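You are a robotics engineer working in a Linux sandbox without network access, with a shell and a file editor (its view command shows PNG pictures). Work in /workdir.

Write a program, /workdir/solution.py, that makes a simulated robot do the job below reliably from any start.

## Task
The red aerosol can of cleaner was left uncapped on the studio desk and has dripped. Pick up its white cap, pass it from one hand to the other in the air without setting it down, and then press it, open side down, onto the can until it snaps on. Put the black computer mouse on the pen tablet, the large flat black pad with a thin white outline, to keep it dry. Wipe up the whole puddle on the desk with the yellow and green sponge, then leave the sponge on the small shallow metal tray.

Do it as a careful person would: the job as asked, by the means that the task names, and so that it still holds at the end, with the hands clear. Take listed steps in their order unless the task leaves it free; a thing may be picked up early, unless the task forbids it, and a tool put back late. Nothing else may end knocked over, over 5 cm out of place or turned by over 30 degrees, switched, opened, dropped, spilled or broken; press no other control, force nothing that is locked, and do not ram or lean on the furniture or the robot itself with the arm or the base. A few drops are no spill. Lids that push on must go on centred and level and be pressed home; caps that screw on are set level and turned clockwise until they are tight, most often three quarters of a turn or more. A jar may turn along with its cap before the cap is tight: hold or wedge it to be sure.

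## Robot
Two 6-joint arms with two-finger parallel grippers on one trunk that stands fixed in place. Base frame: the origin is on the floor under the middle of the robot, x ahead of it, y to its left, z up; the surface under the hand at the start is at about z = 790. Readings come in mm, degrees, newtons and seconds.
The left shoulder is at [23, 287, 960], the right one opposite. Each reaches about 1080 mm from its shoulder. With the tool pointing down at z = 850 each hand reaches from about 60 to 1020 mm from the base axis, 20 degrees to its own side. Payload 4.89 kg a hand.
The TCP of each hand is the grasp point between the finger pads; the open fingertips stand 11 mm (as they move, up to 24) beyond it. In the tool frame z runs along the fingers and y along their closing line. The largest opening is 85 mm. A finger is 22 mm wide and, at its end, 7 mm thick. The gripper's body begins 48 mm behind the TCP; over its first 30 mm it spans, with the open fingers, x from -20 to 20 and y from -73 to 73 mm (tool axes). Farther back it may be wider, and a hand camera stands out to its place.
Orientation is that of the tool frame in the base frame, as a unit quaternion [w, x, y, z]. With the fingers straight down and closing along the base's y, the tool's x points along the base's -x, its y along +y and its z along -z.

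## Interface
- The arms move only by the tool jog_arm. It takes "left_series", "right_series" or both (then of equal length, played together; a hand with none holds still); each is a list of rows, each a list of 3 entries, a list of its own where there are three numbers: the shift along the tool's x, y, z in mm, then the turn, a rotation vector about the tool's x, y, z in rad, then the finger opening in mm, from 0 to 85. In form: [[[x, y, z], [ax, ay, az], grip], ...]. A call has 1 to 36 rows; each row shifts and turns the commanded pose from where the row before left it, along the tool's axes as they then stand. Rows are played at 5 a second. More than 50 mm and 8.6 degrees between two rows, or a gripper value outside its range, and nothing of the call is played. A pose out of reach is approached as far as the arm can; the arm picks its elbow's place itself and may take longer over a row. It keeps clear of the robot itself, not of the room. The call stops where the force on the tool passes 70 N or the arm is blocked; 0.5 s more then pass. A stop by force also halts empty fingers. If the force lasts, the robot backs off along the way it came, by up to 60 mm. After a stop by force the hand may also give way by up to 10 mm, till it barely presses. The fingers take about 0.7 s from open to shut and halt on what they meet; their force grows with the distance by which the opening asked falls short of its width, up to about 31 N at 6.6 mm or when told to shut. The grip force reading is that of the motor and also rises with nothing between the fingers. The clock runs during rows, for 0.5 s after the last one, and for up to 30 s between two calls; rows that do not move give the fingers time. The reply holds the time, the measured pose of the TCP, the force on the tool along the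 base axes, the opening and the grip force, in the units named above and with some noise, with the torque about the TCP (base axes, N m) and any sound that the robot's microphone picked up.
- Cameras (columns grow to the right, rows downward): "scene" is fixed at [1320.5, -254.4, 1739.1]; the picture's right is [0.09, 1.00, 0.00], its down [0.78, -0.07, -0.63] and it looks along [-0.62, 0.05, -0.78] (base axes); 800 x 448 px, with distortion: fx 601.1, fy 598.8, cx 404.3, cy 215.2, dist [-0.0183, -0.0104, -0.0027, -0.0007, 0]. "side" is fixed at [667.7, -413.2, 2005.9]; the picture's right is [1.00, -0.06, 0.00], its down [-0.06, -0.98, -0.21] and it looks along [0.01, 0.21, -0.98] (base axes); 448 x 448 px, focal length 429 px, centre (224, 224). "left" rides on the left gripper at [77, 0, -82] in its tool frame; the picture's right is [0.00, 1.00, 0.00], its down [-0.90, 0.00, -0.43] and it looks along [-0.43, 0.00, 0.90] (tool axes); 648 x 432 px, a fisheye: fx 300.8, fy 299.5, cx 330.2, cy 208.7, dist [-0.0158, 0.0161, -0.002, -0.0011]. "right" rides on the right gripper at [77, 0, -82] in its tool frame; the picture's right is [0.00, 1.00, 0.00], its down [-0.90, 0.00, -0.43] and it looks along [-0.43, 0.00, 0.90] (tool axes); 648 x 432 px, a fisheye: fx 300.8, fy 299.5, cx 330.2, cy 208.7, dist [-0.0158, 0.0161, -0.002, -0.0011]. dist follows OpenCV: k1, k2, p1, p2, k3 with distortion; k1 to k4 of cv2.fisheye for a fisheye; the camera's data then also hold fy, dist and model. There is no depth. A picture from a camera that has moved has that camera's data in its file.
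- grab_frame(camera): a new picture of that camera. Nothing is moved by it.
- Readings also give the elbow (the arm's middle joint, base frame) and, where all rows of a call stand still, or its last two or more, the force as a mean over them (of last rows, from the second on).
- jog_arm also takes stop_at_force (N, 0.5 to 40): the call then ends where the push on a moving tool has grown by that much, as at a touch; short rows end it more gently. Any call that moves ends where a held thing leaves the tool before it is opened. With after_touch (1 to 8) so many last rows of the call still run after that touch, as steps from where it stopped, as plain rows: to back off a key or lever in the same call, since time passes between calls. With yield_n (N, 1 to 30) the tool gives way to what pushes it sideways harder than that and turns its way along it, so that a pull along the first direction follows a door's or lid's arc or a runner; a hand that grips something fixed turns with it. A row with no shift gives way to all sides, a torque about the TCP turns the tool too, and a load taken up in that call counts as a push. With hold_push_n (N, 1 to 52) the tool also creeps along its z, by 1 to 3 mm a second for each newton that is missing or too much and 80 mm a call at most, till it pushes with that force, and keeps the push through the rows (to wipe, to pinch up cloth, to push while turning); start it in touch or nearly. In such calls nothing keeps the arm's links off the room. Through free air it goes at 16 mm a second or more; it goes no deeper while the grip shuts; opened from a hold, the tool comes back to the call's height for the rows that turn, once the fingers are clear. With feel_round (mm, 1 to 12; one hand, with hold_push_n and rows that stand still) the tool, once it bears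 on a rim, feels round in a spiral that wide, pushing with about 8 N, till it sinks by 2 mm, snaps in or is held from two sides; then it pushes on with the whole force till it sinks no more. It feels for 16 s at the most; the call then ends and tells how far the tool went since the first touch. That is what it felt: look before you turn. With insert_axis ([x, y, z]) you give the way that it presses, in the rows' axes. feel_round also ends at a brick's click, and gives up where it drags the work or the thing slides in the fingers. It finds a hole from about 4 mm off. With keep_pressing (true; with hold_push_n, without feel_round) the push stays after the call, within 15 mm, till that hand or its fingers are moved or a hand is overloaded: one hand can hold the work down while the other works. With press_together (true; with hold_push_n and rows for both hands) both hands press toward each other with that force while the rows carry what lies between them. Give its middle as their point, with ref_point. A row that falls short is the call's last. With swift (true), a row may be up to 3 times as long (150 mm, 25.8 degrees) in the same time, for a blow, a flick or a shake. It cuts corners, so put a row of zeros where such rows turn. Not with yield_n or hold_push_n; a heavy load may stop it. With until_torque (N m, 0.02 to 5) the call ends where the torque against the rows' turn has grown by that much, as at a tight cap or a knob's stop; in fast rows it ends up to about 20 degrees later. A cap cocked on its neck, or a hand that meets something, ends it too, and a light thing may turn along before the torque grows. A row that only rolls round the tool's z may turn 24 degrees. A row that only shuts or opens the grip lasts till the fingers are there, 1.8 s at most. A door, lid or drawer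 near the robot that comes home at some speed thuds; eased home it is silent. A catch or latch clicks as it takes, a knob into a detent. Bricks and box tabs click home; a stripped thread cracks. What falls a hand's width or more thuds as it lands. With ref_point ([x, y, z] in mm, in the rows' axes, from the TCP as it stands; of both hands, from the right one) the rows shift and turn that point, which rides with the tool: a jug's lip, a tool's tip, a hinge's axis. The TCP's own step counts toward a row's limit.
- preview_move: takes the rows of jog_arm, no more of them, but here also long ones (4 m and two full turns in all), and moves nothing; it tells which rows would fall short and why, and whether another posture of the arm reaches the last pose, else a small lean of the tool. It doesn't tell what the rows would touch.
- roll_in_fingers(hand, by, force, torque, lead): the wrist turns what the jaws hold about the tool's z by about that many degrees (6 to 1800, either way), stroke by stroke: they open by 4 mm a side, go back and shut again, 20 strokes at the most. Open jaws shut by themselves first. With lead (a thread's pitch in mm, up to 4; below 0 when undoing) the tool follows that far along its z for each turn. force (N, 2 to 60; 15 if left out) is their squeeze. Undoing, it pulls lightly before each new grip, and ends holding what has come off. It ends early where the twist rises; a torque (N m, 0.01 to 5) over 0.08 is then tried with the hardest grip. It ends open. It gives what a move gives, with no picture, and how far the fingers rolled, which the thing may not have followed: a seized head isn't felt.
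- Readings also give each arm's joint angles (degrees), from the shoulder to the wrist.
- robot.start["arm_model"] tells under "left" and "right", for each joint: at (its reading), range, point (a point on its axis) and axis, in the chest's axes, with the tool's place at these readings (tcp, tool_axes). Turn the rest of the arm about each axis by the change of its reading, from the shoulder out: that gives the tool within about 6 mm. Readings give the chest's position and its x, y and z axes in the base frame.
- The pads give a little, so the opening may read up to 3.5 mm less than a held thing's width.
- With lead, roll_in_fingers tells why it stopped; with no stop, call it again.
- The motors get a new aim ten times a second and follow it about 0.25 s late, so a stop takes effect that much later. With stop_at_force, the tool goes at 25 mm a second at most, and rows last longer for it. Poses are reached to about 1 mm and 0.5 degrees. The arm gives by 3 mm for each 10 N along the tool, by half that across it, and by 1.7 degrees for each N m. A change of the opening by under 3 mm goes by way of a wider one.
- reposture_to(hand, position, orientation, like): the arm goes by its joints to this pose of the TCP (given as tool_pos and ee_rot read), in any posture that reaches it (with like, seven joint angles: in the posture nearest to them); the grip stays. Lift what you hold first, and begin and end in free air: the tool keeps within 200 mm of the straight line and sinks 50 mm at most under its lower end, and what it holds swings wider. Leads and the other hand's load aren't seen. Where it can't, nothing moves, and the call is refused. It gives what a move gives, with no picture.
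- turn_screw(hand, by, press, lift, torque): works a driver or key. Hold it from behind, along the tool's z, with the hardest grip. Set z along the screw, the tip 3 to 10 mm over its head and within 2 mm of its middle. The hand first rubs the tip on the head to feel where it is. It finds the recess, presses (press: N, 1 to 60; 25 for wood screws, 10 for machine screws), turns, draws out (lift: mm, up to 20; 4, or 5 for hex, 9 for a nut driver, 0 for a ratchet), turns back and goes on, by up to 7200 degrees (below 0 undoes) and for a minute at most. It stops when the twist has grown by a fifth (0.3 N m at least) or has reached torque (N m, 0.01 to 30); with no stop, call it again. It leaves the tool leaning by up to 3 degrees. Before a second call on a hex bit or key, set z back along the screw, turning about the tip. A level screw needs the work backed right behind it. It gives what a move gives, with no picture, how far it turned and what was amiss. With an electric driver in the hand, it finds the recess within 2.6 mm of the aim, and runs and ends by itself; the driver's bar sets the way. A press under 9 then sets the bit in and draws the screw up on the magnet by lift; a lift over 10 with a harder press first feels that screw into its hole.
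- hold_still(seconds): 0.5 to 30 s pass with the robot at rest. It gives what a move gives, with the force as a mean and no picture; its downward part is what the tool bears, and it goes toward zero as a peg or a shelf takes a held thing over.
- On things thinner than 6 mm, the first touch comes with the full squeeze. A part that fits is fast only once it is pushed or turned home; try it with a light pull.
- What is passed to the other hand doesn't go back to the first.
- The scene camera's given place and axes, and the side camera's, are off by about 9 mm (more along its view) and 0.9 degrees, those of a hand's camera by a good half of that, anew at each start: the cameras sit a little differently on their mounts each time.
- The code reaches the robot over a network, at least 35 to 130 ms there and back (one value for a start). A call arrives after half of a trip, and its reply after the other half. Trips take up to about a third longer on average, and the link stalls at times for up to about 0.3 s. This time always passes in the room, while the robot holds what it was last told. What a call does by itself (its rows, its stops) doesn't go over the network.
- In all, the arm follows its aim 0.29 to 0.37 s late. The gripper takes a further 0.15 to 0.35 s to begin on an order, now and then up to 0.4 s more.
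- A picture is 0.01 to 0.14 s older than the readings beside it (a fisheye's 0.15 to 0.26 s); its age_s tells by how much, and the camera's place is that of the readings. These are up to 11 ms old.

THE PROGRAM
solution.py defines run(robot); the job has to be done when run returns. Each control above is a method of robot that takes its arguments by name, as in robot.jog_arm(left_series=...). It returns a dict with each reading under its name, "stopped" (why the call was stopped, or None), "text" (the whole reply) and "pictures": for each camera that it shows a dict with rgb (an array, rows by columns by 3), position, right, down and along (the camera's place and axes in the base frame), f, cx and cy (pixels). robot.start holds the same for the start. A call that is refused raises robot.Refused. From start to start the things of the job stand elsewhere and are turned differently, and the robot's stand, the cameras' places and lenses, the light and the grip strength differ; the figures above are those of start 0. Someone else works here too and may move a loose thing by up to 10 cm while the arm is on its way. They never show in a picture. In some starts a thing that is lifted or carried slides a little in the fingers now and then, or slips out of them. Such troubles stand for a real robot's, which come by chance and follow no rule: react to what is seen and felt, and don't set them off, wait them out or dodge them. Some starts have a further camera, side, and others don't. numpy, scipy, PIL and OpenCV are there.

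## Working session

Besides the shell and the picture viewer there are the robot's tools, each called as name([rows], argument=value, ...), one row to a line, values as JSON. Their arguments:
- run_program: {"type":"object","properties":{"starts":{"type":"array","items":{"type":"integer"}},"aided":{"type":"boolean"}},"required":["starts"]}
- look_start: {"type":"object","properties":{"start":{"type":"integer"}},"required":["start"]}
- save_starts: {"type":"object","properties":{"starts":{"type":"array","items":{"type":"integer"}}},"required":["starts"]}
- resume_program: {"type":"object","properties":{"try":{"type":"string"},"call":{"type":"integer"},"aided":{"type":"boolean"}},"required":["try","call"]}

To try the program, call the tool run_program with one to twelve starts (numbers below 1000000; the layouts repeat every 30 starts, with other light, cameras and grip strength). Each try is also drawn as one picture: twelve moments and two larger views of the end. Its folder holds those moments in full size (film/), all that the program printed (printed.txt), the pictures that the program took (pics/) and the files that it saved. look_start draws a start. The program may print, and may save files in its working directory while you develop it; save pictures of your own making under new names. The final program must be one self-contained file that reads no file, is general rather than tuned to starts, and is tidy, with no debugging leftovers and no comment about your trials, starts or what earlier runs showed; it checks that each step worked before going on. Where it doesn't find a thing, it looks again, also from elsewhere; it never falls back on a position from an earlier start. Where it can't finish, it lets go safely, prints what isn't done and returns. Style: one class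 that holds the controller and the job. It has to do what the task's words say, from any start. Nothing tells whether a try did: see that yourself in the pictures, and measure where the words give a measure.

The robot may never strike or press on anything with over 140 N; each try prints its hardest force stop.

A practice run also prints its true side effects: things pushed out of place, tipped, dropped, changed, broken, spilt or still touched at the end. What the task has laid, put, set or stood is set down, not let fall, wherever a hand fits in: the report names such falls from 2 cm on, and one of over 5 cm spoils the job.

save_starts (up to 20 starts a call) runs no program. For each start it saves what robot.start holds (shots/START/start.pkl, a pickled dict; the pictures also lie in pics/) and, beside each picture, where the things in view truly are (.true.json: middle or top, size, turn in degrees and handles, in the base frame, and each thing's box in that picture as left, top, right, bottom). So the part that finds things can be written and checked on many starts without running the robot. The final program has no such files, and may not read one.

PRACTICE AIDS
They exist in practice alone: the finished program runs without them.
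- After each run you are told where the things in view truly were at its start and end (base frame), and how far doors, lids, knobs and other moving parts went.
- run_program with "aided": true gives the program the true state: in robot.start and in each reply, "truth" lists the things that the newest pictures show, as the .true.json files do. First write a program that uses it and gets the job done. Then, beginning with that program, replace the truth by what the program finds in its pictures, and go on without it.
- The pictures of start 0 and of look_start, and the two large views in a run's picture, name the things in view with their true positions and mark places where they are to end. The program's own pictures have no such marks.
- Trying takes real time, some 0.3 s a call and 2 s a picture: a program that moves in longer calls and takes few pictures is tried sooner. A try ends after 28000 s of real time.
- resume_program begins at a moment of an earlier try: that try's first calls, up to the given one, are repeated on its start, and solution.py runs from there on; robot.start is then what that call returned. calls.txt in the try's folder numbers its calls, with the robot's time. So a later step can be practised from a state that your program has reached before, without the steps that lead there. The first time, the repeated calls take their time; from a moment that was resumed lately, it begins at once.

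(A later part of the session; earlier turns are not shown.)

run_program(starts=[100,101,102,103,104,105,106,107,108,109])

```text
start 100: the program ran to its end; ended at 1147 s after 439 calls; force stops 0; side effects: none; picture: runs/023_start100/film.png
truly, at the start (base frame, mm): lid middle [530.0, -80.0, 816.0], turned -90.0 degrees; oven cleaner can middle [617.0, -72.0, 887.0], turned 6.0 degrees; computer mouse middle [472.0, 273.0, 811.0], turned 87.0 degrees; pen tablet middle [690.0, -390.0, 794.0], turned -87.0 degrees; bench sponge middle [662.0, 21.0, 806.0]; parts tray middle [504.0, -225.0, 797.0], turned -5.0 degrees; stage piano a sharp seven key middle [427.0, -279.0, 736.0], turned to -0.0 degrees (shut 0.0, open 3.0); stage piano g sharp seven key middle [427.0, -253.0, 736.0], turned to -0.0 degrees (shut 0.0, open 3.0); stage piano f sharp seven key middle [427.0, -227.0, 736.0], turned to -0.0 degrees (shut 0.0, open 3.0); stage piano d sharp seven key middle [427.0, -184.0, 736.0], turned to -0.0 degrees (shut 0.0, open 3.0); stage piano c eight key middle [400.0, -312.0, 728.0], turned to -0.0 degrees (shut 0.0, open 3.0); stage piano a seven key middle [389.0, -266.0, 728.0], turned to -0.0 degrees (shut 0.0, open 3.0); stage piano b seven key middle [390.0, -291.0, 728.0], turned to -0.0 degrees (shut 0.0, open 3.0); stage piano c sharp seven key middle [427.0, -156.0, 736.0], turned to -0.0 degrees (shut 0.0, open 3.0); stage piano g seven key middle [389.0, -240.0, 728.0], turned to -0.0 degrees (shut 0.0, open 3.0); stage piano f seven key middle [390.0, -215.0, 728.0], turned to -0.0 degrees (shut 0.0, open 3.0)
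truly, at the end (base frame, mm): lid middle [543.0, -147.0, 816.0], turned 126.0 degrees; oven cleaner can middle [617.0, -72.0, 887.0], turned 6.0 degrees; computer mouse middle [701.0, -391.0, 819.0], turned 89.0 degrees; pen tablet middle [690.0, -390.0, 794.0], turned -87.0 degrees; bench sponge middle [503.0, -226.0, 820.0]; parts tray middle [504.0, -225.0, 797.0], turned -5.0 degrees; wrist rest middle [565.0, 580.0, 798.0], turned -89.0 degrees; stage piano f sharp three key middle [427.0, 434.0, 736.0], turned to -0.0 degrees (shut 0.0, open 3.0); stage piano g sharp three key middle [427.0, 408.0, 736.0], turned to -0.0 degrees (shut 0.0, open 3.0); stage piano d sharp three key middle [427.0, 476.0, 736.0], turned to -0.0 degrees (shut 0.0, open 3.0); stage piano a sharp three key middle [427.0, 381.0, 736.0], turned to -0.0 degrees (shut 0.0, open 3.0); stage piano c sharp three key middle [427.0, 504.0, 736.0], turned to -0.0 degrees (shut 0.0, open 3.0); stage piano c sharp four key middle [427.0, 339.0, 736.0], turned to -0.0 degrees (shut 0.0, open 3.0); stage piano g three key middle [390.0, 420.0, 728.0], turned to -0.0 degrees (shut 0.0, open 3.0); stage piano f three key middle [390.0, 446.0, 728.0], turned to -0.0 degrees (shut 0.0, open 3.0); stage piano e three key middle [391.0, 465.0, 728.0], turned to -0.0 degrees (shut 0.0, open 3.0)
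truly, parts that move: stage piano a sharp seven key turns from 0 (shut) to 3 (open) degrees: -0 at the start, -0 to -0 on the way, -0 at the end; stage piano g sharp seven key turns from 0 (shut) to 3 (open) degrees: -0 at the start, -0 to -0 on the way, -0 at the end; stage piano f sharp seven key turns from 0 (shut) to 3 (open) degrees: -0 at the start, -0 to -0 on the way, -0 at the end; stage piano d sharp seven key turns from 0 (shut) to 3 (open) degrees: -0 at the start, -0 to -0 on the way, -0 at the end; stage piano c eight key turns from 0 (shut) to 3 (open) degrees: -0 at the start, -0 to -0 on the way, -0 at the end; stage piano a seven key turns from 0 (shut) to 3 (open) degrees: -0 at the start, -0 to -0 on the way, -0 at the end; stage piano b seven key turns from 0 (shut) to 3 (open) degrees: -0 at the start, -0 to -0 on the way, -0 at the end; stage piano c sharp seven key turns from 0 (shut) to 3 (open) degrees: -0 at the start, -0 to -0 on the way, -0 at the end
  21.2 s: the can is at [617. -72.]
  21.2 s: the tablet is at [ 699. -389.]
  21.2 s: the tray is at [ 504. -225.]
  21.2 s: the cap is at [530. -80.]
  21.2 s: the mouse is at [472. 272.]
  21.2 s: the sponge is at [662.  21.]
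  80.9 s: the right hand did not get to [ 452. -131. 1063.   36.   83.    0.]: it fell short
  83.5 s: the right hand has no clear way
  99.6 s: the cap slipped out of the left hand
 111.6 s: the cap is now at [528. -31.]
 128.4 s: the cap slipped out of the left hand
 160.8 s: the cap slipped out of the left hand
 171.3 s: the cap is now at [ 543. -149.]
 372.3 s: the cap is not where it can be gripped
 626.8 s: the cap is not where it can be gripped
 890.4 s: the cap is not where it can be gripped
 977.2 s: the mouse is set down at [ 700. -390.]
 987.1 s: done: put the mouse on the tablet
1099.4 s: done: wipe up the puddle
1124.4 s: the sponge is set down at [ 504. -226.]
1141.2 s: done: put the sponge on the tray
Not done: press the cap onto the can

start 101: the program ran to its end; ended at 372 s after 114 calls; force stops 0; side effects: none; picture: runs/023_start101/film.png
truly, at the start (base frame, mm): lid middle [580.0, -80.0, 816.0], turned -90.0 degrees; oven cleaner can middle [689.0, -88.0, 887.0], turned -106.0 degrees; computer mouse middle [556.0, 278.0, 811.0], turned -101.0 degrees; pen tablet middle [740.0, -390.0, 794.0], turned -87.0 degrees; bench sponge middle [732.0, 98.0, 806.0]; parts tray middle [496.0, -329.0, 797.0], turned -90.0 degrees; stage piano g sharp seven key middle [477.0, -253.0, 736.0], turned to -0.0 degrees (shut 0.0, open 3.0); stage piano a sharp seven key middle [477.0, -279.0, 736.0], turned to -0.0 degrees (shut 0.0, open 3.0); stage piano f sharp seven key middle [477.0, -226.0, 736.0], turned to -0.0 degrees (shut 0.0, open 3.0); stage piano d sharp seven key middle [477.0, -184.0, 736.0], turned to -0.0 degrees (shut 0.0, open 3.0); stage piano a seven key middle [439.0, -265.0, 728.0], turned to -0.0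 degrees (shut 0.0, open 3.0); stage piano g seven key middle [439.0, -240.0, 728.0], turned to -0.0 degrees (shut 0.0, open 3.0); stage piano b seven key middle [440.0, -291.0, 728.0], turned to -0.0 degrees (shut 0.0, open 3.0); stage piano c eight key middle [450.0, -312.0, 728.0], turned to -0.0 degrees (shut 0.0, open 3.0); stage piano f seven key middle [440.0, -215.0, 728.0], turned to -0.0 degrees (shut 0.0, open 3.0); stage piano c sharp seven key middle [477.0, -156.0, 736.0], turned to -0.0 degrees (shut 0.0, open 3.0)
truly, at the end (base frame, mm): lid middle [687.0, -87.0, 980.0], turned -97.0 degrees; oven cleaner can middle [687.0, -87.0, 887.0], turned -107.0 degrees; computer mouse middle [749.0, -388.0, 819.0], turned -89.0 degrees; pen tablet middle [740.0, -390.0, 794.0], turned -87.0 degrees; bench sponge middle [495.0, -329.0, 820.0]; parts tray middle [496.0, -329.0, 797.0], turned -90.0 degrees; stage piano f sharp three key middle [477.0, 434.0, 736.0], turned to -0.0 degrees (shut 0.0, open 3.0); stage piano g sharp three key middle [477.0, 408.0, 736.0], turned to -0.0 degrees (shut 0.0, open 3.0); wrist rest middle [615.0, 580.0, 798.0], turned -89.0 degrees; stage piano d sharp three key middle [477.0, 477.0, 736.0], turned to -0.0 degrees (shut 0.0, open 3.0); stage piano a sharp three key middle [477.0, 381.0, 736.0], turned to -0.0 degrees (shut 0.0, open 3.0); stage piano c sharp three key middle [477.0, 504.0, 736.0], turned to -0.0 degrees (shut 0.0, open 3.0); stage piano g three key middle [439.0, 420.0, 728.0], turned to -0.0 degrees (shut 0.0, open 3.0); stage piano f three key middle [440.0, 446.0, 728.0], turned to -0.0 degrees (shut 0.0, open 3.0); stage piano e three key middle [441.0, 465.0, 728.0], turned to -0.0 degrees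 (shut 0.0, open 3.0); stage piano a three key middle [439.0, 395.0, 728.0], turned to -0.0 degrees (shut 0.0, open 3.0)
truly, parts that move: stage piano g sharp seven key turns from 0 (shut) to 3 (open) degrees: -0 at the start, -0 to -0 on the way, -0 at the end; stage piano a sharp seven key turns from 0 (shut) to 3 (open) degrees: -0 at the start, -0 to -0 on the way, -0 at the end; stage piano f sharp seven key turns from 0 (shut) to 3 (open) degrees: -0 at the start, -0 to -0 on the way, -0 at the end; stage piano d sharp seven key turns from 0 (shut) to 3 (open) degrees: -0 at the start, -0 to -0 on the way, -0 at the end; stage piano a seven key turns from 0 (shut) to 3 (open) degrees: -0 at the start, -0 to -0 on the way, -0 at the end; stage piano g seven key turns from 0 (shut) to 3 (open) degrees: -0 at the start, -0 to -0 on the way, -0 at the end; stage piano b seven key turns from 0 (shut) to 3 (open) degrees: -0 at the start, -0 to -0 on the way, -0 at the end; stage piano c eight key turns from 0 (shut) to 3 (open) degrees: -0 at the start, -0 to -0 on the way, -0 at the end
  20.7 s: the can is at [689. -87.]
  20.7 s: the tablet is at [ 751. -389.]
  20.7 s: the tray is at [ 497. -329.]
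  20.7 s: the cap is at [580. -79.]
  20.7 s: the mouse is at [555. 279.]
  20.7 s: the sponge is at [732.  99.]
 100.1 s: the cap is passed from the left hand to the right
 126.5 s: the cap has snapped on
 130.7 s: done: press the cap onto the can
 211.7 s: the mouse is set down at [ 751. -388.]
 221.4 s: done: put the mouse on the tablet
 318.5 s: done: wipe up the puddle
 349.5 s: the sponge is set down at [ 496. -328.]
 366.0 s: done: put the sponge on the tray
The job is done.

start 102: the program ran to its end; ended at 375 s after 115 calls; force stops 0; side effects: none; picture: runs/023_start102/film.png
truly, at the start (base frame, mm): lid middle [580.0, -80.0, 816.0], turned -90.0 degrees; oven cleaner can middle [732.0, -131.0, 887.0], turned 146.0 degrees; computer mouse middle [554.0, 248.0, 811.0], turned 31.0 degrees; pen tablet middle [654.0, -595.0, 794.0], turned -79.0 degrees; bench sponge middle [707.0, 86.0, 806.0]; parts tray middle [547.0, -278.0, 797.0], turned -95.0 degrees
truly, at the end (base frame, mm): lid middle [732.0, -131.0, 980.0], turned -91.0 degrees; oven cleaner can middle [732.0, -131.0, 887.0], turned 146.0 degrees; computer mouse middle [660.0, -564.0, 819.0], turned 0.0 degrees; pen tablet middle [654.0, -595.0, 794.0], turned -79.0 degrees; bench sponge middle [546.0, -278.0, 820.0]; parts tray middle [547.0, -278.0, 797.0], turned -95.0 degrees; stage piano f sharp three key middle [477.0, 434.0, 736.0], turned to -0.0 degrees (shut 0.0, open 3.0); stage piano g sharp three key middle [477.0, 408.0, 736.0], turned to -0.0 degrees (shut 0.0, open 3.0); wrist rest middle [615.0, 580.0, 798.0], turned -89.0 degrees; stage piano d sharp three key middle [477.0, 476.0, 736.0], turned to -0.0 degrees (shut 0.0, open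 3.0); stage piano a sharp three key middle [477.0, 381.0, 736.0], turned to -0.0 degrees (shut 0.0, open 3.0); stage piano c sharp three key middle [477.0, 504.0, 736.0], turned to -0.0 degrees (shut 0.0, open 3.0); stage piano g three key middle [440.0, 420.0, 728.0], turned to -0.0 degrees (shut 0.0, open 3.0); stage piano f three key middle [440.0, 446.0, 728.0], turned to -0.0 degrees (shut 0.0, open 3.0); stage piano e three key middle [441.0, 465.0, 728.0], turned to -0.0 degrees (shut 0.0, open 3.0); stage piano a three key middle [440.0, 395.0, 728.0], turned to -0.0 degrees (shut 0.0, open 3.0)
truly, parts that move: clip launcher track one pan knob turns from 0 (shut) to 270 (open) degrees: 135 at the start, 135 to 135 on the way, 135 at the end; clip launcher track two pan knob turns from 0 (shut) to 270 (open) degrees: 135 at the start, 135 to 135 on the way, 135 at the end; clip launcher track three pan knob turns from 0 (shut) to 270 (open) degrees: 135 at the start, 135 to 135 on the way, 135 at the end; clip launcher track four pan knob turns from 0 (shut) to 270 (open) degrees: 135 at the start, 135 to 135 on the way, 135 at the end; workstation c seven key turns from 0 (shut) to 3 (open) degrees: -0 at the start, -0 to -0 on the way, -0 at the end; workstation b six key turns from 0 (shut) to 3 (open) degrees: -0 at the start, -0 to -0 on the way, -0 at the end; clip launcher track five pan knob turns from 0 (shut) to 270 (open) degrees: 135 at the start, 135 to 135 on the way, 135 at the end; workstation a six key turns from 0 (shut) to 3 (open) degrees: -0 at the start, -0 to -0 on the way, -0 at the end
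  21.1 s: the can is at [ 733. -130.]
  21.1 s: the tablet is at [ 665. -593.]
  21.1 s: the tray is at [ 548. -278.]
  21.1 s: the cap is at [580. -79.]
  21.1 s: the mouse is at [554. 248.]
  21.1 s: the sponge is at [707.  87.]
  95.3 s: the cap is passed from the left hand to the right
 122.1 s: the cap has snapped on
 126.5 s: done: press the cap onto the can
 144.8 s: the tablet is now at [ 659. -565.]
 215.3 s: the mouse is set down at [ 660. -565.]
 223.1 s: the tablet is now at [ 664. -592.]
 223.1 s: done: put the mouse on the tablet
 323.5 s: done: wipe up the puddle
 351.5 s: the sponge is set down at [ 547. -277.]
 368.6 s: done: put the sponge on the tray
The job is done.

start 103: the program ran to its end; ended at 401 s after 129 calls; force stops 0; side effects: none; picture: runs/023_start103/film.png
truly, at the start (base frame, mm): lid middle [580.0, -80.0, 816.0], turned -90.0 degrees; oven cleaner can middle [696.0, -113.0, 887.0], turned -9.0 degrees; computer mouse middle [669.0, 266.0, 811.0], turned 108.0 degrees; pen tablet middle [740.0, -390.0, 794.0], turned -87.0 degrees; bench sponge middle [704.0, -14.0, 806.0]; parts tray middle [522.0, -317.0, 797.0], turned 166.0 degrees; stage piano a sharp seven key middle [477.0, -279.0, 736.0], turned to -0.0 degrees (shut 0.0, open 3.0); stage piano g sharp seven key middle [477.0, -253.0, 736.0], turned to -0.0 degrees (shut 0.0, open 3.0); stage piano c eight key middle [450.0, -312.0, 728.0], turned to -0.0 degrees (shut 0.0, open 3.0); stage piano b seven key middle [440.0, -291.0, 728.0], turned to -0.0 degrees (shut 0.0, open 3.0); stage piano f sharp seven key middle [477.0, -227.0, 736.0], turned to -0.0 degrees (shut 0.0, open 3.0); clip launcher track five pan knob middle [902.0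, -350.0, 839.0], turned to 135.0 degrees (shut 0.0, open 270.0); clip launcher track six pan knob middle [904.0, -382.0, 839.0], turned to 135.0 degrees (shut 0.0, open 270.0)
truly, at the end (base frame, mm): lid middle [693.0, -111.0, 980.0], turned -85.0 degrees; oven cleaner can middle [693.0, -111.0, 887.0], turned -9.0 degrees; computer mouse middle [749.0, -391.0, 819.0], turned 120.0 degrees; pen tablet middle [740.0, -390.0, 794.0], turned -87.0 degrees; bench sponge middle [521.0, -316.0, 820.0]; parts tray middle [522.0, -317.0, 797.0], turned 166.0 degrees; stage piano f sharp three key middle [477.0, 434.0, 736.0], turned to -0.0 degrees (shut 0.0, open 3.0); stage piano g sharp three key middle [477.0, 408.0, 736.0], turned to -0.0 degrees (shut 0.0, open 3.0); wrist rest middle [615.0, 580.0, 798.0], turned -89.0 degrees; stage piano d sharp three key middle [477.0, 476.0, 736.0], turned to -0.0 degrees (shut 0.0, open 3.0); stage piano a sharp three key middle [477.0, 381.0, 736.0], turned to -0.0 degrees (shut 0.0, open 3.0); stage piano c sharp three key middle [477.0, 504.0, 736.0], turned to -0.0 degrees (shut 0.0, open 3.0); stage piano g three key middle [440.0, 420.0, 728.0], turned to -0.0 degrees (shut 0.0, open 3.0); stage piano f three key middle [440.0, 446.0, 728.0], turned to -0.0 degrees (shut 0.0, open 3.0); stage piano e three key middle [441.0, 465.0, 728.0], turned to -0.0 degrees (shut 0.0, open 3.0); stage piano a three key middle [440.0, 395.0, 728.0], turned to -0.0 degrees (shut 0.0, open 3.0)
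truly, parts that move: stage piano a sharp seven key turns from 0 (shut) to 3 (open) degrees: -0 at the start, -0 to -0 on the way, -0 at the end; stage piano g sharp seven key turns from 0 (shut) to 3 (open) degrees: -0 at the start, -0 to -0 on the way, -0 at the end; stage piano c eight key turns from 0 (shut) to 3 (open) degrees: -0 at the start, -0 to -0 on the way, -0 at the end; stage piano b seven key turns from 0 (shut) to 3 (open) degrees: -0 at the start, -0 to -0 on the way, -0 at the end; stage piano f sharp seven key turns from 0 (shut) to 3 (open) degrees: -0 at the start, -0 to -0 on the way, -0 at the end; clip launcher track five pan knob turns from 0 (shut) to 270 (open) degrees: 135 at the start, 135 to 135 on the way, 135 at the end; clip launcher track six pan knob turns from 0 (shut) to 270 (open) degrees: 135 at the start, 135 to 135 on the way, 135 at the end; clip launcher track one pan knob turns from 0 (shut) to 270 (open) degrees: 135 at the start, 135 to 135 on the way, 135 at the end
  20.5 s: the can is at [ 697. -113.]
  20.5 s: the tablet is at [ 751. -390.]
  20.5 s: the tray is at [ 523. -318.]
  20.5 s: the cap is at [581. -80.]
  20.5 s: the mouse is at [670. 266.]
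  20.5 s: the sponge is at [704. -14.]
  99.5 s: the cap is passed from the left hand to the right
 129.4 s: the cap has snapped on
 133.5 s: done: press the cap onto the can
 174.2 s: the mouse is now at [702. 229.]
 227.5 s: the mouse is set down at [ 752. -391.]
 237.0 s: done: put the mouse on the tablet
 350.0 s: done: wipe up the puddle
 377.4 s: the sponge is set down at [ 522. -318.]
 395.0 s: done: put the sponge on the tray
The job is done.

start 104: the program ran to its end; ended at 426 s after 146 calls; force stops 0; side effects: none; picture: runs/023_start104/film.png
truly, at the start (base frame, mm): lid middle [530.0, -80.0, 816.0], turned -90.0 degrees; oven cleaner can middle [676.0, 95.0, 887.0], turned -42.0 degrees; computer mouse middle [483.0, 200.0, 811.0], turned 4.0 degrees; pen tablet middle [690.0, -390.0, 794.0], turned -87.0 degrees; bench sponge middle [656.0, 217.0, 806.0]; parts tray middle [480.0, -434.0, 797.0], turned -7.0 degrees; workstation b four key middle [828.0, 245.0, 854.0], turned to -0.0 degrees (shut 0.0, open 3.0); workstation c five key middle [829.0, 226.0, 854.0], turned to -0.0 degrees (shut 0.0, open 3.0); workstation a four key middle [827.0, 270.0, 854.0], turned to -0.0 degrees (shut 0.0, open 3.0); workstation d five key middle [829.0, 200.0, 854.0], turned to -0.0 degrees (shut 0.0, open 3.0); workstation g four key middle [827.0, 295.0, 854.0], turned to -0.0 degrees (shut 0.0, open 3.0); workstation e five key middle [829.0, 175.0, 854.0], turned to -0.0 degrees (shut 0.0, open 3.0); workstation f five key middle [828.0, 156.0, 854.0], turned to -0.0 degrees (shut 0.0, open 3.0); workstation f four key middle [828.0, 320.0, 854.0], turned to -0.0 degrees (shut 0.0, open 3.0); workstation g five key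 middle [827.0, 130.0, 854.0], turned to -0.0 degrees (shut 0.0, open 3.0); workstation e four key middle [829.0, 339.0, 854.0], turned to -0.0 degrees (shut 0.0, open 3.0)
truly, at the end (base frame, mm): lid middle [677.0, 96.0, 980.0], turned -76.0 degrees; oven cleaner can middle [677.0, 96.0, 887.0], turned -42.0 degrees; computer mouse middle [701.0, -389.0, 819.0], turned -60.0 degrees; pen tablet middle [690.0, -390.0, 794.0], turned -87.0 degrees; bench sponge middle [479.0, -433.0, 820.0]; parts tray middle [480.0, -434.0, 797.0], turned -7.0 degrees; wrist rest middle [565.0, 580.0, 798.0], turned -89.0 degrees; stage piano f sharp three key middle [427.0, 434.0, 736.0], turned to -0.0 degrees (shut 0.0, open 3.0); stage piano g sharp three key middle [427.0, 408.0, 736.0], turned to -0.0 degrees (shut 0.0, open 3.0); stage piano d sharp three key middle [427.0, 477.0, 736.0], turned to -0.0 degrees (shut 0.0, open 3.0); stage piano a sharp three key middle [427.0, 381.0, 736.0], turned to -0.0 degrees (shut 0.0, open 3.0); stage piano c sharp three key middle [427.0, 504.0, 736.0], turned to -0.0 degrees (shut 0.0, open 3.0); stage piano c sharp four key middle [427.0, 339.0, 736.0], turned to -0.0 degrees (shut 0.0, open 3.0); stage piano g three key middle [389.0, 420.0, 728.0], turned to -0.0 degrees (shut 0.0, open 3.0); stage piano f three key middle [390.0, 446.0, 728.0], turned to -0.0 degrees (shut 0.0, open 3.0); stage piano e three key middle [391.0, 465.0, 728.0], turned to -0.0 degrees (shut 0.0, open 3.0)
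truly, parts that move: workstation b four key turns from 0 (shut) to 3 (open) degrees: -0 at the start, -0 to -0 on the way, -0 at the end; workstation c five key turns from 0 (shut) to 3 (open) degrees: -0 at the start, -0 to -0 on the way, -0 at the end; workstation a four key turns from 0 (shut) to 3 (open) degrees: -0 at the start, -0 to -0 on the way, -0 at the end; workstation d five key turns from 0 (shut) to 3 (open) degrees: -0 at the start, -0 to -0 on the way, -0 at the end; workstation g four key turns from 0 (shut) to 3 (open) degrees: -0 at the start, -0 to -0 on the way, -0 at the end; workstation e five key turns from 0 (shut) to 3 (open) degrees: -0 at the start, -0 to -0 on the way, -0 at the end; workstation f five key turns from 0 (shut) to 3 (open) degrees: -0 at the start, -0 to -0 on the way, -0 at the end; workstation f four key turns from 0 (shut) to 3 (open) degrees: -0 at the start, -0 to -0 on the way, -0 at the end
  21.4 s: the can is at [676.  95.]
  21.4 s: the tablet is at [ 700. -390.]
  21.4 s: the tray is at [ 480. -434.]
  21.4 s: the cap is at [530. -80.]
  21.4 s: the mouse is at [483. 201.]
  21.4 s: the sponge is at [657. 218.]
  95.8 s: the cap is passed from the left hand to the right
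 127.4 s: the cap has snapped on
 131.7 s: done: press the cap onto the can
 164.5 s: the mouse is now at [499. 114.]
 216.0 s: the mouse is set down at [ 700. -390.]
 225.5 s: done: put the mouse on the tablet
 338.1 s: done: wipe up the puddle
 356.3 s: the sponge is set down at [ 512. -109.]
 409.0 s: the sponge is set down at [ 480. -433.]
 420.4 s: done: put the sponge on the tray
The job is done.

start 105: the program ran to its end; ended at 359 s after 124 calls; force stops 0; side effects: none; picture: runs/023_start105/film.png
truly, at the start (base frame, mm): lid middle [630.0, -80.0, 816.0], turned -90.0 degrees; oven cleaner can middle [799.0, -111.0, 887.0], turned 9.0 degrees; computer mouse middle [719.0, 192.0, 811.0], turned -89.0 degrees; pen tablet middle [790.0, -390.0, 794.0], turned -87.0 degrees; bench sponge middle [787.0, 14.0, 806.0]; parts tray middle [575.0, -337.0, 797.0], turned -158.0 degrees
truly, at the end (base frame, mm): lid middle [798.0, -108.0, 980.0], turned -83.0 degrees; oven cleaner can middle [798.0, -108.0, 887.0], turned 10.0 degrees; computer mouse middle [802.0, -393.0, 819.0], turned -91.0 degrees; pen tablet middle [790.0, -390.0, 794.0], turned -87.0 degrees; bench sponge middle [576.0, -337.0, 820.0]; parts tray middle [575.0, -337.0, 797.0], turned -158.0 degrees; stage piano f sharp three key middle [527.0, 434.0, 736.0], turned to -0.0 degrees (shut 0.0, open 3.0); stage piano g sharp three key middle [527.0, 408.0, 736.0], turned to -0.0 degrees (shut 0.0, open 3.0); stage piano g three key middle [489.0, 420.0, 728.0], turned to -0.0 degrees (shut 0.0, open 3.0); stage piano f three key middle [490.0, 446.0, 728.0], turned to -0.0 degrees (shut 0.0, open 3.0); stage piano d sharp three key middle [527.0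, 477.0, 736.0], turned to -0.0 degrees (shut 0.0, open 3.0); stage piano a sharp three key middle [527.0, 381.0, 736.0], turned to -0.0 degrees (shut 0.0, open 3.0); stage piano a three key middle [489.0, 395.0, 728.0], turned to -0.0 degrees (shut 0.0, open 3.0); stage piano e three key middle [491.0, 465.0, 728.0], turned to -0.0 degrees (shut 0.0, open 3.0); stage piano b three key middle [490.0, 370.0, 728.0], turned to -0.0 degrees (shut 0.0, open 3.0); stage piano d three key middle [492.0, 491.0, 728.0], turned to -0.0 degrees (shut 0.0, open 3.0)
truly, parts that move: stage piano g sharp seven key turns from 0 (shut) to 3 (open) degrees: -0 at the start, -0 to -0 on the way, -0 at the end; stage piano f sharp seven key turns from 0 (shut) to 3 (open) degrees: -0 at the start, -0 to -0 on the way, -0 at the end; stage piano a sharp seven key turns from 0 (shut) to 3 (open) degrees: -0 at the start, -0 to -0 on the way, -0 at the end; stage piano d sharp seven key turns from 0 (shut) to 3 (open) degrees: -0 at the start, -0 to -0 on the way, -0 at the end; stage piano c sharp seven key turns from 0 (shut) to 3 (open) degrees: -0 at the start, -0 to -0 on the way, -0 at the end; stage piano g seven key turns from 0 (shut) to 3 (open) degrees: -0 at the start, -0 to -0 on the way, -0 at the end; stage piano a seven key turns from 0 (shut) to 3 (open) degrees: -0 at the start, -0 to -0 on the way, -0 at the end; stage piano c eight key turns from 0 (shut) to 3 (open) degrees: -0 at the start, -0 to -0 on the way, -0 at the end
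  20.7 s: the can is at [ 800. -112.]
  20.7 s: the tablet is at [ 800. -392.]
  20.7 s: the tray is at [ 575. -339.]
  20.7 s: the cap is at [630. -81.]
  20.7 s: the mouse is at [720. 191.]
  20.7 s: the sponge is at [788.  13.]
  94.4 s: the cap is passed from the left hand to the right
 113.9 s: the cap has snapped on
 117.8 s: done: press the cap onto the can
 150.8 s: the mouse is now at [682. 179.]
 158.3 s: the mouse is now at [641. 166.]
 209.9 s: the mouse is set down at [ 801. -392.]
 220.7 s: done: put the mouse on the tablet
 318.2 s: done: wipe up the puddle
 342.8 s: the sponge is set down at [ 575. -338.]
 352.8 s: done: put the sponge on the tray
The job is done.

start 106: the program ran to its end; ended at 415 s after 133 calls; force stops 0; side effects: none; picture: runs/023_start106/film.png
truly, at the start (base frame, mm): lid middle [630.0, -130.0, 816.0], turned -90.0 degrees; oven cleaner can middle [771.0, -99.0, 887.0], turned -95.0 degrees; computer mouse middle [633.0, 205.0, 811.0], turned -84.0 degrees; pen tablet middle [790.0, -440.0, 794.0], turned -87.0 degrees; bench sponge middle [779.0, 2.0, 806.0]; parts tray middle [565.0, -421.0, 797.0], turned -9.0 degrees
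truly, at the end (base frame, mm): lid middle [770.0, -97.0, 980.0], turned -94.0 degrees; oven cleaner can middle [770.0, -97.0, 887.0], turned -95.0 degrees; computer mouse middle [799.0, -438.0, 819.0], turned -90.0 degrees; pen tablet middle [790.0, -440.0, 794.0], turned -87.0 degrees; bench sponge middle [563.0, -419.0, 820.0]; parts tray middle [565.0, -421.0, 797.0], turned -9.0 degrees; stage piano d sharp three key middle [527.0, 426.0, 736.0], turned to -0.0 degrees (shut 0.0, open 3.0); stage piano c sharp three key middle [527.0, 454.0, 736.0], turned to -0.0 degrees (shut 0.0, open 3.0); stage piano d three key middle [492.0, 440.0, 728.0], turned to -0.0 degrees (shut 0.0, open 3.0); stage piano e three key middle [491.0, 415.0, 728.0], turned to -0.0 degrees (shut 0.0, open 3.0); stage piano f sharp three key middle [527.0, 384.0, 736.0], turned to -0.0 degrees (shut 0.0, open 3.0); wrist rest middle [665.0, 530.0, 798.0], turned -89.0 degrees; stage piano f three key middle [490.0, 396.0, 728.0], turned to -0.0 degrees (shut 0.0, open 3.0); stage piano c three key middle [491.0, 466.0, 728.0], turned to -0.0 degrees (shut 0.0, open 3.0); stage piano a sharp two key middle [527.0, 497.0, 736.0], turned to -0.0 degrees (shut 0.0, open 3.0); stage piano b two key middle [490.0, 485.0, 728.0], turned to -0.0 degrees (shut 0.0, open 3.0)
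truly, parts that move: stage piano d sharp seven key turns from 0 (shut) to 3 (open) degrees: -0 at the start, -0 to -0 on the way, -0 at the end; stage piano f sharp seven key turns from 0 (shut) to 3 (open) degrees: -0 at the start, -0 to -0 on the way, -0 at the end; stage piano c sharp seven key turns from 0 (shut) to 3 (open) degrees: -0 at the start, -0 to -0 on the way, -0 at the end; stage piano g sharp seven key turns from 0 (shut) to 3 (open) degrees: -0 at the start, -0 to -0 on the way, -0 at the end; stage piano a sharp seven key turns from 0 (shut) to 3 (open) degrees: -0 at the start, -0 to -0 on the way, -0 at the end; stage piano a sharp six key turns from 0 (shut) to 3 (open) degrees: -0 at the start, -0 to -0 on the way, -0 at the end; workstation b six key turns from 0 (shut) to 3 (open) degrees: -0 at the start, -0 to -0 on the way, -0 at the end; stage piano g sharp six key turns from 0 (shut) to 3 (open) degrees: -0 at the start, -0 to -0 on the way, -0 at the end
  23.1 s: the can is at [771. -98.]
  23.1 s: the tablet is at [ 800. -439.]
  23.1 s: the tray is at [ 565. -419.]
  23.1 s: the cap is at [ 630. -130.]
  23.1 s: the mouse is at [633. 205.]
  23.1 s: the sponge is at [780.   2.]
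 104.6 s: the cap is passed from the left hand to the right
 130.4 s: the cap has snapped on
 134.6 s: done: press the cap onto the can
 211.0 s: the mouse is set down at [ 799. -439.]
 220.8 s: done: put the mouse on the tablet
 280.6 s: the sponge is drawn into the open
 367.5 s: done: wipe up the puddle
 398.8 s: the sponge is set down at [ 564. -419.]
 409.4 s: done: put the sponge on the tray
The job is done.

start 107: the program ran to its end; ended at 483 s after 148 calls; force stops 0; side effects: none; picture: runs/023_start107/film.png
truly, at the start (base frame, mm): lid middle [580.0, -80.0, 816.0], turned -90.0 degrees; oven cleaner can middle [704.0, -82.0, 887.0], turned 142.0 degrees; computer mouse middle [641.0, 270.0, 811.0], turned 44.0 degrees; pen tablet middle [740.0, -390.0, 794.0], turned -87.0 degrees; bench sponge middle [735.0, 38.0, 806.0]; parts tray middle [521.0, -392.0, 797.0], turned 10.0 degrees; stage piano g sharp seven key middle [477.0, -253.0, 736.0], turned to -0.0 degrees (shut 0.0, open 3.0); stage piano a sharp seven key middle [477.0, -279.0, 736.0], turned to -0.0 degrees (shut 0.0, open 3.0); stage piano f sharp seven key middle [477.0, -227.0, 736.0], turned to -0.0 degrees (shut 0.0, open 3.0); stage piano d sharp seven key middle [477.0, -184.0, 736.0], turned to -0.0 degrees (shut 0.0, open 3.0); stage piano a seven key middle [439.0, -266.0, 728.0], turned to -0.0 degrees (shut 0.0, open 3.0); stage piano g seven key middle [439.0, -240.0, 728.0], turned to -0.0 degrees (shut 0.0, open 3.0); stage piano b seven key middle [440.0, -291.0, 728.0], turned to -0.0 degrees (shut 0.0, open 3.0); stage piano c sharp seven key middle [477.0, -156.0, 736.0], turned to -0.0 degrees (shut 0.0, open 3.0); stage piano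 f seven key middle [440.0, -215.0, 728.0], turned to -0.0 degrees (shut 0.0, open 3.0); stage piano c eight key middle [450.0, -312.0, 728.0], turned to -0.0 degrees (shut 0.0, open 3.0)
truly, at the end (base frame, mm): lid middle [702.0, -82.0, 980.0], turned -98.0 degrees; oven cleaner can middle [702.0, -82.0, 887.0], turned 143.0 degrees; computer mouse middle [749.0, -388.0, 819.0], turned 60.0 degrees; pen tablet middle [740.0, -390.0, 794.0], turned -87.0 degrees; bench sponge middle [522.0, -391.0, 820.0]; parts tray middle [521.0, -392.0, 797.0], turned 10.0 degrees; stage piano f sharp three key middle [477.0, 434.0, 736.0], turned to -0.0 degrees (shut 0.0, open 3.0); stage piano g sharp three key middle [477.0, 408.0, 736.0], turned to -0.0 degrees (shut 0.0, open 3.0); wrist rest middle [615.0, 580.0, 798.0], turned -89.0 degrees; stage piano d sharp three key middle [477.0, 476.0, 736.0], turned to -0.0 degrees (shut 0.0, open 3.0); stage piano a sharp three key middle [477.0, 381.0, 736.0], turned to -0.0 degrees (shut 0.0, open 3.0); stage piano c sharp three key middle [477.0, 504.0, 736.0], turned to -0.0 degrees (shut 0.0, open 3.0); stage piano g three key middle [440.0, 420.0, 728.0], turned to -0.0 degrees (shut 0.0, open 3.0); stage piano f three key middle [440.0, 446.0, 728.0], turned to -0.0 degrees (shut 0.0, open 3.0); stage piano e three key middle [441.0, 465.0, 728.0], turned to -0.0 degrees (shut 0.0, open 3.0); stage piano a three key middle [440.0, 395.0, 728.0], turned to -0.0 degrees (shut 0.0, open 3.0)
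truly, parts that move: stage piano g sharp seven key turns from 0 (shut) to 3 (open) degrees: -0 at the start, -0 to -0 on the way, -0 at the end; stage piano a sharp seven key turns from 0 (shut) to 3 (open) degrees: -0 at the start, -0 to -0 on the way, -0 at the end; stage piano f sharp seven key turns from 0 (shut) to 3 (open) degrees: -0 at the start, -0 to -0 on the way, -0 at the end; stage piano d sharp seven key turns from 0 (shut) to 3 (open) degrees: -0 at the start, -0 to -0 on the way, -0 at the end; stage piano a seven key turns from 0 (shut) to 3 (open) degrees: -0 at the start, -0 to -0 on the way, -0 at the end; stage piano g seven key turns from 0 (shut) to 3 (open) degrees: -0 at the start, -0 to -0 on the way, -0 at the end; stage piano b seven key turns from 0 (shut) to 3 (open) degrees: -0 at the start, -0 to -0 on the way, -0 at the end; stage piano c sharp seven key turns from 0 (shut) to 3 (open) degrees: -0 at the start, -0 to -0 on the way, -0 at the end
  21.5 s: the can is at [703. -81.]
  21.5 s: the tablet is at [ 749. -388.]
  21.5 s: the tray is at [ 521. -391.]
  21.5 s: the cap is at [579. -79.]
  21.5 s: the mouse is at [641. 270.]
  21.5 s: the sponge is at [735.  38.]
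 100.4 s: the cap is passed from the left hand to the right
 127.4 s: the cap has snapped on
 131.7 s: done: press the cap onto the can
 193.9 s: the mouse is set down at [ 561. -110.]
 211.8 s: the mouse is now at [ 555. -206.]
 264.5 s: the mouse is set down at [ 748. -387.]
 274.6 s: done: put the mouse on the tablet
 397.6 s: done: wipe up the puddle
 416.3 s: the sponge is set down at [ 560. -110.]
 466.6 s: the sponge is set down at [ 522. -390.]
 477.0 s: done: put the sponge on the tray
The job is done.

start 108: the program ran to its end; ended at 391 s after 121 calls; force stops 0; side effects: none; picture: runs/023_start108/film.png
truly, at the start (base frame, mm): lid middle [580.0, -80.0, 816.0], turned -90.0 degrees; oven cleaner can middle [668.0, -99.0, 887.0], turned -169.0 degrees; computer mouse middle [656.0, 264.0, 811.0], turned 150.0 degrees; pen tablet middle [740.0, -390.0, 794.0], turned -87.0 degrees; bench sponge middle [706.0, 37.0, 806.0]; parts tray middle [500.0, -186.0, 797.0], turned 105.0 degrees; stage piano f sharp five key middle [477.0, 104.0, 736.0], turned to -0.0 degrees (shut 0.0, open 3.0); stage piano g sharp five key middle [477.0, 77.0, 736.0], turned to -0.0 degrees (shut 0.0, open 3.0); stage piano d sharp five key middle [477.0, 146.0, 736.0], turned to -0.0 degrees (shut 0.0, open 3.0); stage piano a sharp five key middle [477.0, 51.0, 736.0], turned to -0.0 degrees (shut 0.0, open 3.0); stage piano c sharp five key middle [477.0, 174.0, 736.0], turned to -0.0 degrees (shut 0.0, open 3.0); stage piano f five key middle [440.0, 115.0, 728.0], turned to -0.0 degrees (shut 0.0, open 3.0); stage piano g five key middle [439.0, 90.0, 728.0], turned to -0.0 degrees (shut 0.0, open 3.0); stage piano e five key middle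 [441.0, 134.0, 728.0], turned to -0.0 degrees (shut 0.0, open 3.0); stage piano a five key middle [439.0, 65.0, 728.0], turned to -0.0 degrees (shut 0.0, open 3.0); stage piano d five key middle [442.0, 160.0, 728.0], turned to -0.0 degrees (shut 0.0, open 3.0)
truly, at the end (base frame, mm): lid middle [667.0, -97.0, 980.0], turned -116.0 degrees; oven cleaner can middle [667.0, -97.0, 887.0], turned -169.0 degrees; computer mouse middle [752.0, -390.0, 819.0], turned 119.0 degrees; pen tablet middle [740.0, -390.0, 794.0], turned -87.0 degrees; bench sponge middle [499.0, -186.0, 820.0]; parts tray middle [500.0, -186.0, 797.0], turned 105.0 degrees; stage piano f sharp three key middle [477.0, 434.0, 736.0], turned to -0.0 degrees (shut 0.0, open 3.0); stage piano g sharp three key middle [477.0, 408.0, 736.0], turned to -0.0 degrees (shut 0.0, open 3.0); wrist rest middle [615.0, 580.0, 798.0], turned -89.0 degrees; stage piano d sharp three key middle [477.0, 476.0, 736.0], turned to -0.0 degrees (shut 0.0, open 3.0); stage piano a sharp three key middle [477.0, 381.0, 736.0], turned to -0.0 degrees (shut 0.0, open 3.0); stage piano c sharp three key middle [477.0, 504.0, 736.0], turned to -0.0 degrees (shut 0.0, open 3.0); stage piano g three key middle [440.0, 420.0, 728.0], turned to -0.0 degrees (shut 0.0, open 3.0); stage piano f three key middle [440.0, 446.0, 728.0], turned to -0.0 degrees (shut 0.0, open 3.0); stage piano e three key middle [441.0, 465.0, 728.0], turned to -0.0 degrees (shut 0.0, open 3.0); stage piano a three key middle [440.0, 395.0, 728.0], turned to -0.0 degrees (shut 0.0, open 3.0)
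truly, parts that move: stage piano f sharp five key turns from 0 (shut) to 3 (open) degrees: -0 at the start, -0 to -0 on the way, -0 at the end; stage piano g sharp five key turns from 0 (shut) to 3 (open) degrees: -0 at the start, -0 to -0 on the way, -0 at the end; stage piano d sharp five key turns from 0 (shut) to 3 (open) degrees: -0 at the start, -0 to -0 on the way, -0 at the end; stage piano a sharp five key turns from 0 (shut) to 3 (open) degrees: -0 at the start, -0 to -0 on the way, -0 at the end; stage piano c sharp five key turns from 0 (shut) to 3 (open) degrees: -0 at the start, -0 to -0 on the way, -0 at the end; stage piano f five key turns from 0 (shut) to 3 (open) degrees: -0 at the start, -0 to -0 on the way, -0 at the end; stage piano g five key turns from 0 (shut) to 3 (open) degrees: -0 at the start, -0 to -0 on the way, -0 at the end; stage piano e five key turns from 0 (shut) to 3 (open) degrees: -0 at the start, -0 to -0 on the way, -0 at the end
  22.3 s: the can is at [668. -99.]
  22.3 s: the tablet is at [ 750. -391.]
  22.3 s: the tray is at [ 501. -187.]
  22.3 s: the cap is at [580. -81.]
  22.3 s: the mouse is at [657. 264.]
  22.3 s: the sponge is at [707.  36.]
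 101.7 s: the cap is passed from the left hand to the right
 122.1 s: the cap has snapped on
 126.3 s: done: press the cap onto the can
 213.5 s: the mouse is set down at [ 750. -391.]
 223.2 s: done: put the mouse on the tablet
 339.5 s: done: wipe up the puddle
 368.2 s: the sponge is set down at [ 501. -186.]
 384.8 s: done: put the sponge on the tray
The job is done.

start 109: the program ran to its end; ended at 434 s after 128 calls; force stops 0; side effects: none; picture: runs/023_start109/film.png
truly, at the start (base frame, mm): lid middle [580.0, -130.0, 816.0], turned -90.0 degrees; oven cleaner can middle [665.0, -114.0, 887.0], turned -42.0 degrees; computer mouse middle [523.0, 173.0, 811.0], turned -153.0 degrees; pen tablet middle [740.0, -440.0, 794.0], turned -87.0 degrees; bench sponge middle [720.0, 10.0, 806.0]; parts tray middle [551.0, -411.0, 797.0], turned -23.0 degrees; stage piano c sharp five key middle [477.0, 124.0, 736.0], turned to -0.0 degrees (shut 0.0, open 3.0); stage piano a sharp four key middle [477.0, 166.0, 736.0], turned to -0.0 degrees (shut 0.0, open 3.0); stage piano d sharp five key middle [477.0, 96.0, 736.0], turned to -0.0 degrees (shut 0.0, open 3.0); stage piano g sharp four key middle [477.0, 193.0, 736.0], turned to -0.0 degrees (shut 0.0, open 3.0); stage piano f sharp four key middle [477.0, 219.0, 736.0], turned to -0.0 degrees (shut 0.0, open 3.0); stage piano f sharp five key middle [477.0, 54.0, 736.0], turned to -0.0 degrees (shut 0.0, open 3.0); stage piano a sharp seven key middle [477.0, -329.0, 736.0], turned to -0.0 degrees (shut 0.0, open 3.0); stage piano c five key middle [441.0, 136.0, 728.0], turned to -0.0 degrees (shut 0.0, open 3.0); stage piano b four key middle [440.0, 155.0, 728.0], turned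 to -0.0 degrees (shut 0.0, open 3.0); stage piano g sharp five key middle [477.0, 28.0, 736.0], turned to -0.0 degrees (shut 0.0, open 3.0)
truly, at the end (base frame, mm): lid middle [664.0, -116.0, 980.0], turned -142.0 degrees; oven cleaner can middle [664.0, -116.0, 887.0], turned -43.0 degrees; computer mouse middle [750.0, -440.0, 819.0], turned 120.0 degrees; pen tablet middle [740.0, -440.0, 794.0], turned -87.0 degrees; bench sponge middle [550.0, -410.0, 820.0]; parts tray middle [551.0, -411.0, 797.0], turned -23.0 degrees; wrist rest middle [615.0, 530.0, 798.0], turned -89.0 degrees; stage piano d sharp three key middle [477.0, 427.0, 736.0], turned to -0.0 degrees (shut 0.0, open 3.0); stage piano c sharp three key middle [477.0, 454.0, 736.0], turned to -0.0 degrees (shut 0.0, open 3.0); stage piano f sharp three key middle [477.0, 384.0, 736.0], turned to -0.0 degrees (shut 0.0, open 3.0); stage piano a sharp two key middle [477.0, 497.0, 736.0], turned to -0.0 degrees (shut 0.0, open 3.0); stage piano g sharp three key middle [477.0, 358.0, 736.0], turned to -0.0 degrees (shut 0.0, open 3.0); stage piano d three key middle [442.0, 441.0, 728.0], turned to -0.0 degrees (shut 0.0, open 3.0); stage piano e three key middle [441.0, 415.0, 728.0], turned to -0.0 degrees (shut 0.0, open 3.0); stage piano f three key middle [440.0, 396.0, 728.0], turned to -0.0 degrees (shut 0.0, open 3.0); stage piano c three key middle [441.0, 466.0, 728.0], turned to -0.0 degrees (shut 0.0, open 3.0)
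truly, parts that move: stage piano c sharp five key turns from 0 (shut) to 3 (open) degrees: -0 at the start, -0 to -0 on the way, -0 at the end; stage piano a sharp four key turns from 0 (shut) to 3 (open) degrees: -0 at the start, -0 to -0 on the way, -0 at the end; stage piano d sharp five key turns from 0 (shut) to 3 (open) degrees: -0 at the start, -0 to -0 on the way, -0 at the end; stage piano g sharp four key turns from 0 (shut) to 3 (open) degrees: -0 at the start, -0 to -0 on the way, -0 at the end; stage piano f sharp four key turns from 0 (shut) to 3 (open) degrees: -0 at the start, -0 to -0 on the way, -0 at the end; stage piano f sharp five key turns from 0 (shut) to 3 (open) degrees: -0 at the start, -0 to -0 on the way, -0 at the end; stage piano a sharp seven key turns from 0 (shut) to 3 (open) degrees: -0 at the start, -0 to -0 on the way, -0 at the end; stage piano c five key turns from 0 (shut) to 3 (open) degrees: -0 at the start, -0 to -0 on the way, -0 at the end
  21.6 s: the can is at [ 666. -113.]
  21.6 s: the tablet is at [ 750. -439.]
  21.6 s: the tray is at [ 551. -410.]
  21.6 s: the cap is at [ 580. -129.]
  21.6 s: the mouse is at [524. 173.]
  21.6 s: the sponge is at [720.  10.]
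 101.3 s: the cap is passed from the left hand to the right
 124.2 s: the cap has snapped on
 128.5 s: done: press the cap onto the can
 193.5 s: the mouse slipped out of the right hand
 200.3 s: the mouse is now at [566. 107.]
 250.1 s: the mouse is set down at [ 750. -439.]
 259.9 s: done: put the mouse on the tablet
 389.2 s: done: wipe up the puddle
 418.8 s: the sponge is set down at [ 551. -410.]
 429.6 s: done: put the sponge on the tray
The job is done.
```

```bash
cd /workdir; sed -n 1,75p runs/023_start100/calls.txt | cut -c1-260; ls runs/023_start100 runs/023_start100/pics | head -70
```

```text
1 4.0 s jog_arm
2 4.1 s grab_frame
3 7.3 s jog_arm
4 7.4 s grab_frame
5 10.6 s jog_arm
6 10.7 s grab_frame
7 14.5 s jog_arm
8 14.6 s grab_frame
9 17.8 s jog_arm
10 18.0 s grab_frame
11 21.2 s jog_arm
12 21.3 s grab_frame
13 55.0 s jog_arm
14 58.6 s jog_arm
15 58.7 s grab_frame
16 60.1 s jog_arm
17 61.4 s jog_arm
18 61.4 s grab_frame
19 63.6 s jog_arm
20 63.7 s grab_frame
21 67.5 s jog_arm
22 69.4 s jog_arm
23 71.5 s jog_arm
24 80.0 s jog_arm
25 80.9 s jog_arm
26 83.5 s jog_arm
27 94.9 s jog_arm
28 97.5 s jog_arm
29 99.6 s jog_arm
30 109.4 s jog_arm
31 111.6 s jog_arm
32 111.6 s grab_frame
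33 113.3 s jog_arm
34 114.8 s jog_arm
35 114.8 s grab_frame
36 117.3 s jog_arm
37 117.3 s grab_frame
38 121.2 s jog_arm
39 123.8 s jog_arm
40 126.3 s jog_arm
41 128.4 s jog_arm
42 130.9 s jog_arm
43 132.7 s jog_arm
44 132.8 s grab_frame
45 135.4 s jog_arm
46 135.4 s grab_frame
47 139.5 s jog_arm
48 141.4 s jog_arm
49 143.6 s jog_arm
50 154.0 s jog_arm
51 156.1 s jog_arm
52 158.5 s jog_arm
53 160.8 s jog_arm
54 169.8 s jog_arm
55 171.3 s jog_arm
56 171.4 s grab_frame
57 173.2 s jog_arm
58 179.4 s jog_arm
59 179.5 s grab_frame
60 181.1 s jog_arm
61 183.3 s jog_arm
62 183.3 s grab_frame
63 188.1 s jog_arm
64 188.1 s grab_frame
65 193.1 s jog_arm
66 193.2 s grab_frame
67 196.4 s jog_arm
68 196.5 s grab_frame
69 199.7 s jog_arm
70 199.8 s grab_frame
71 203.8 s jog_arm
72 207.6 s jog_arm
73 207.6 s grab_frame
74 210.9 s jog_arm
75 210.9 s grab_frame
runs/023_start100:
calls.txt
film
film.png
pics
printed.txt
solution.py

runs/023_start100/pics:
000_left.json
000_left.png
000_right.json
000_right.png
000_scene.json
000_scene.png
000_side.json
000_side.png
002_right.json
002_right.png
005_right.json
005_right.png
007_right.json
007_right.png
010_left.json
010_left.png
012_left.json
012_left.png
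015_left.json
015_left.png
019_left.json
019_left.png
023_left.json
023_left.png
025_left.json
025_left.png
041_left.json
041_left.png
044_left.json
044_left.png
047_left.json
047_left.png
056_left.json
056_left.png
058_left.json
058_left.png
071_left.json
071_left.png
075_left.json
075_left.png
078_left.json
078_left.png
080_left.json
080_left.png
083_left.json
083_left.png
085_left.json
085_left.png
087_left.json
087_left.png
091_right.json
091_right.png
093_right.json
093_right.png
095_right.json
095_right.png
099_left.json
099_left.png
103_left.json
103_left.png
105_left.json
```

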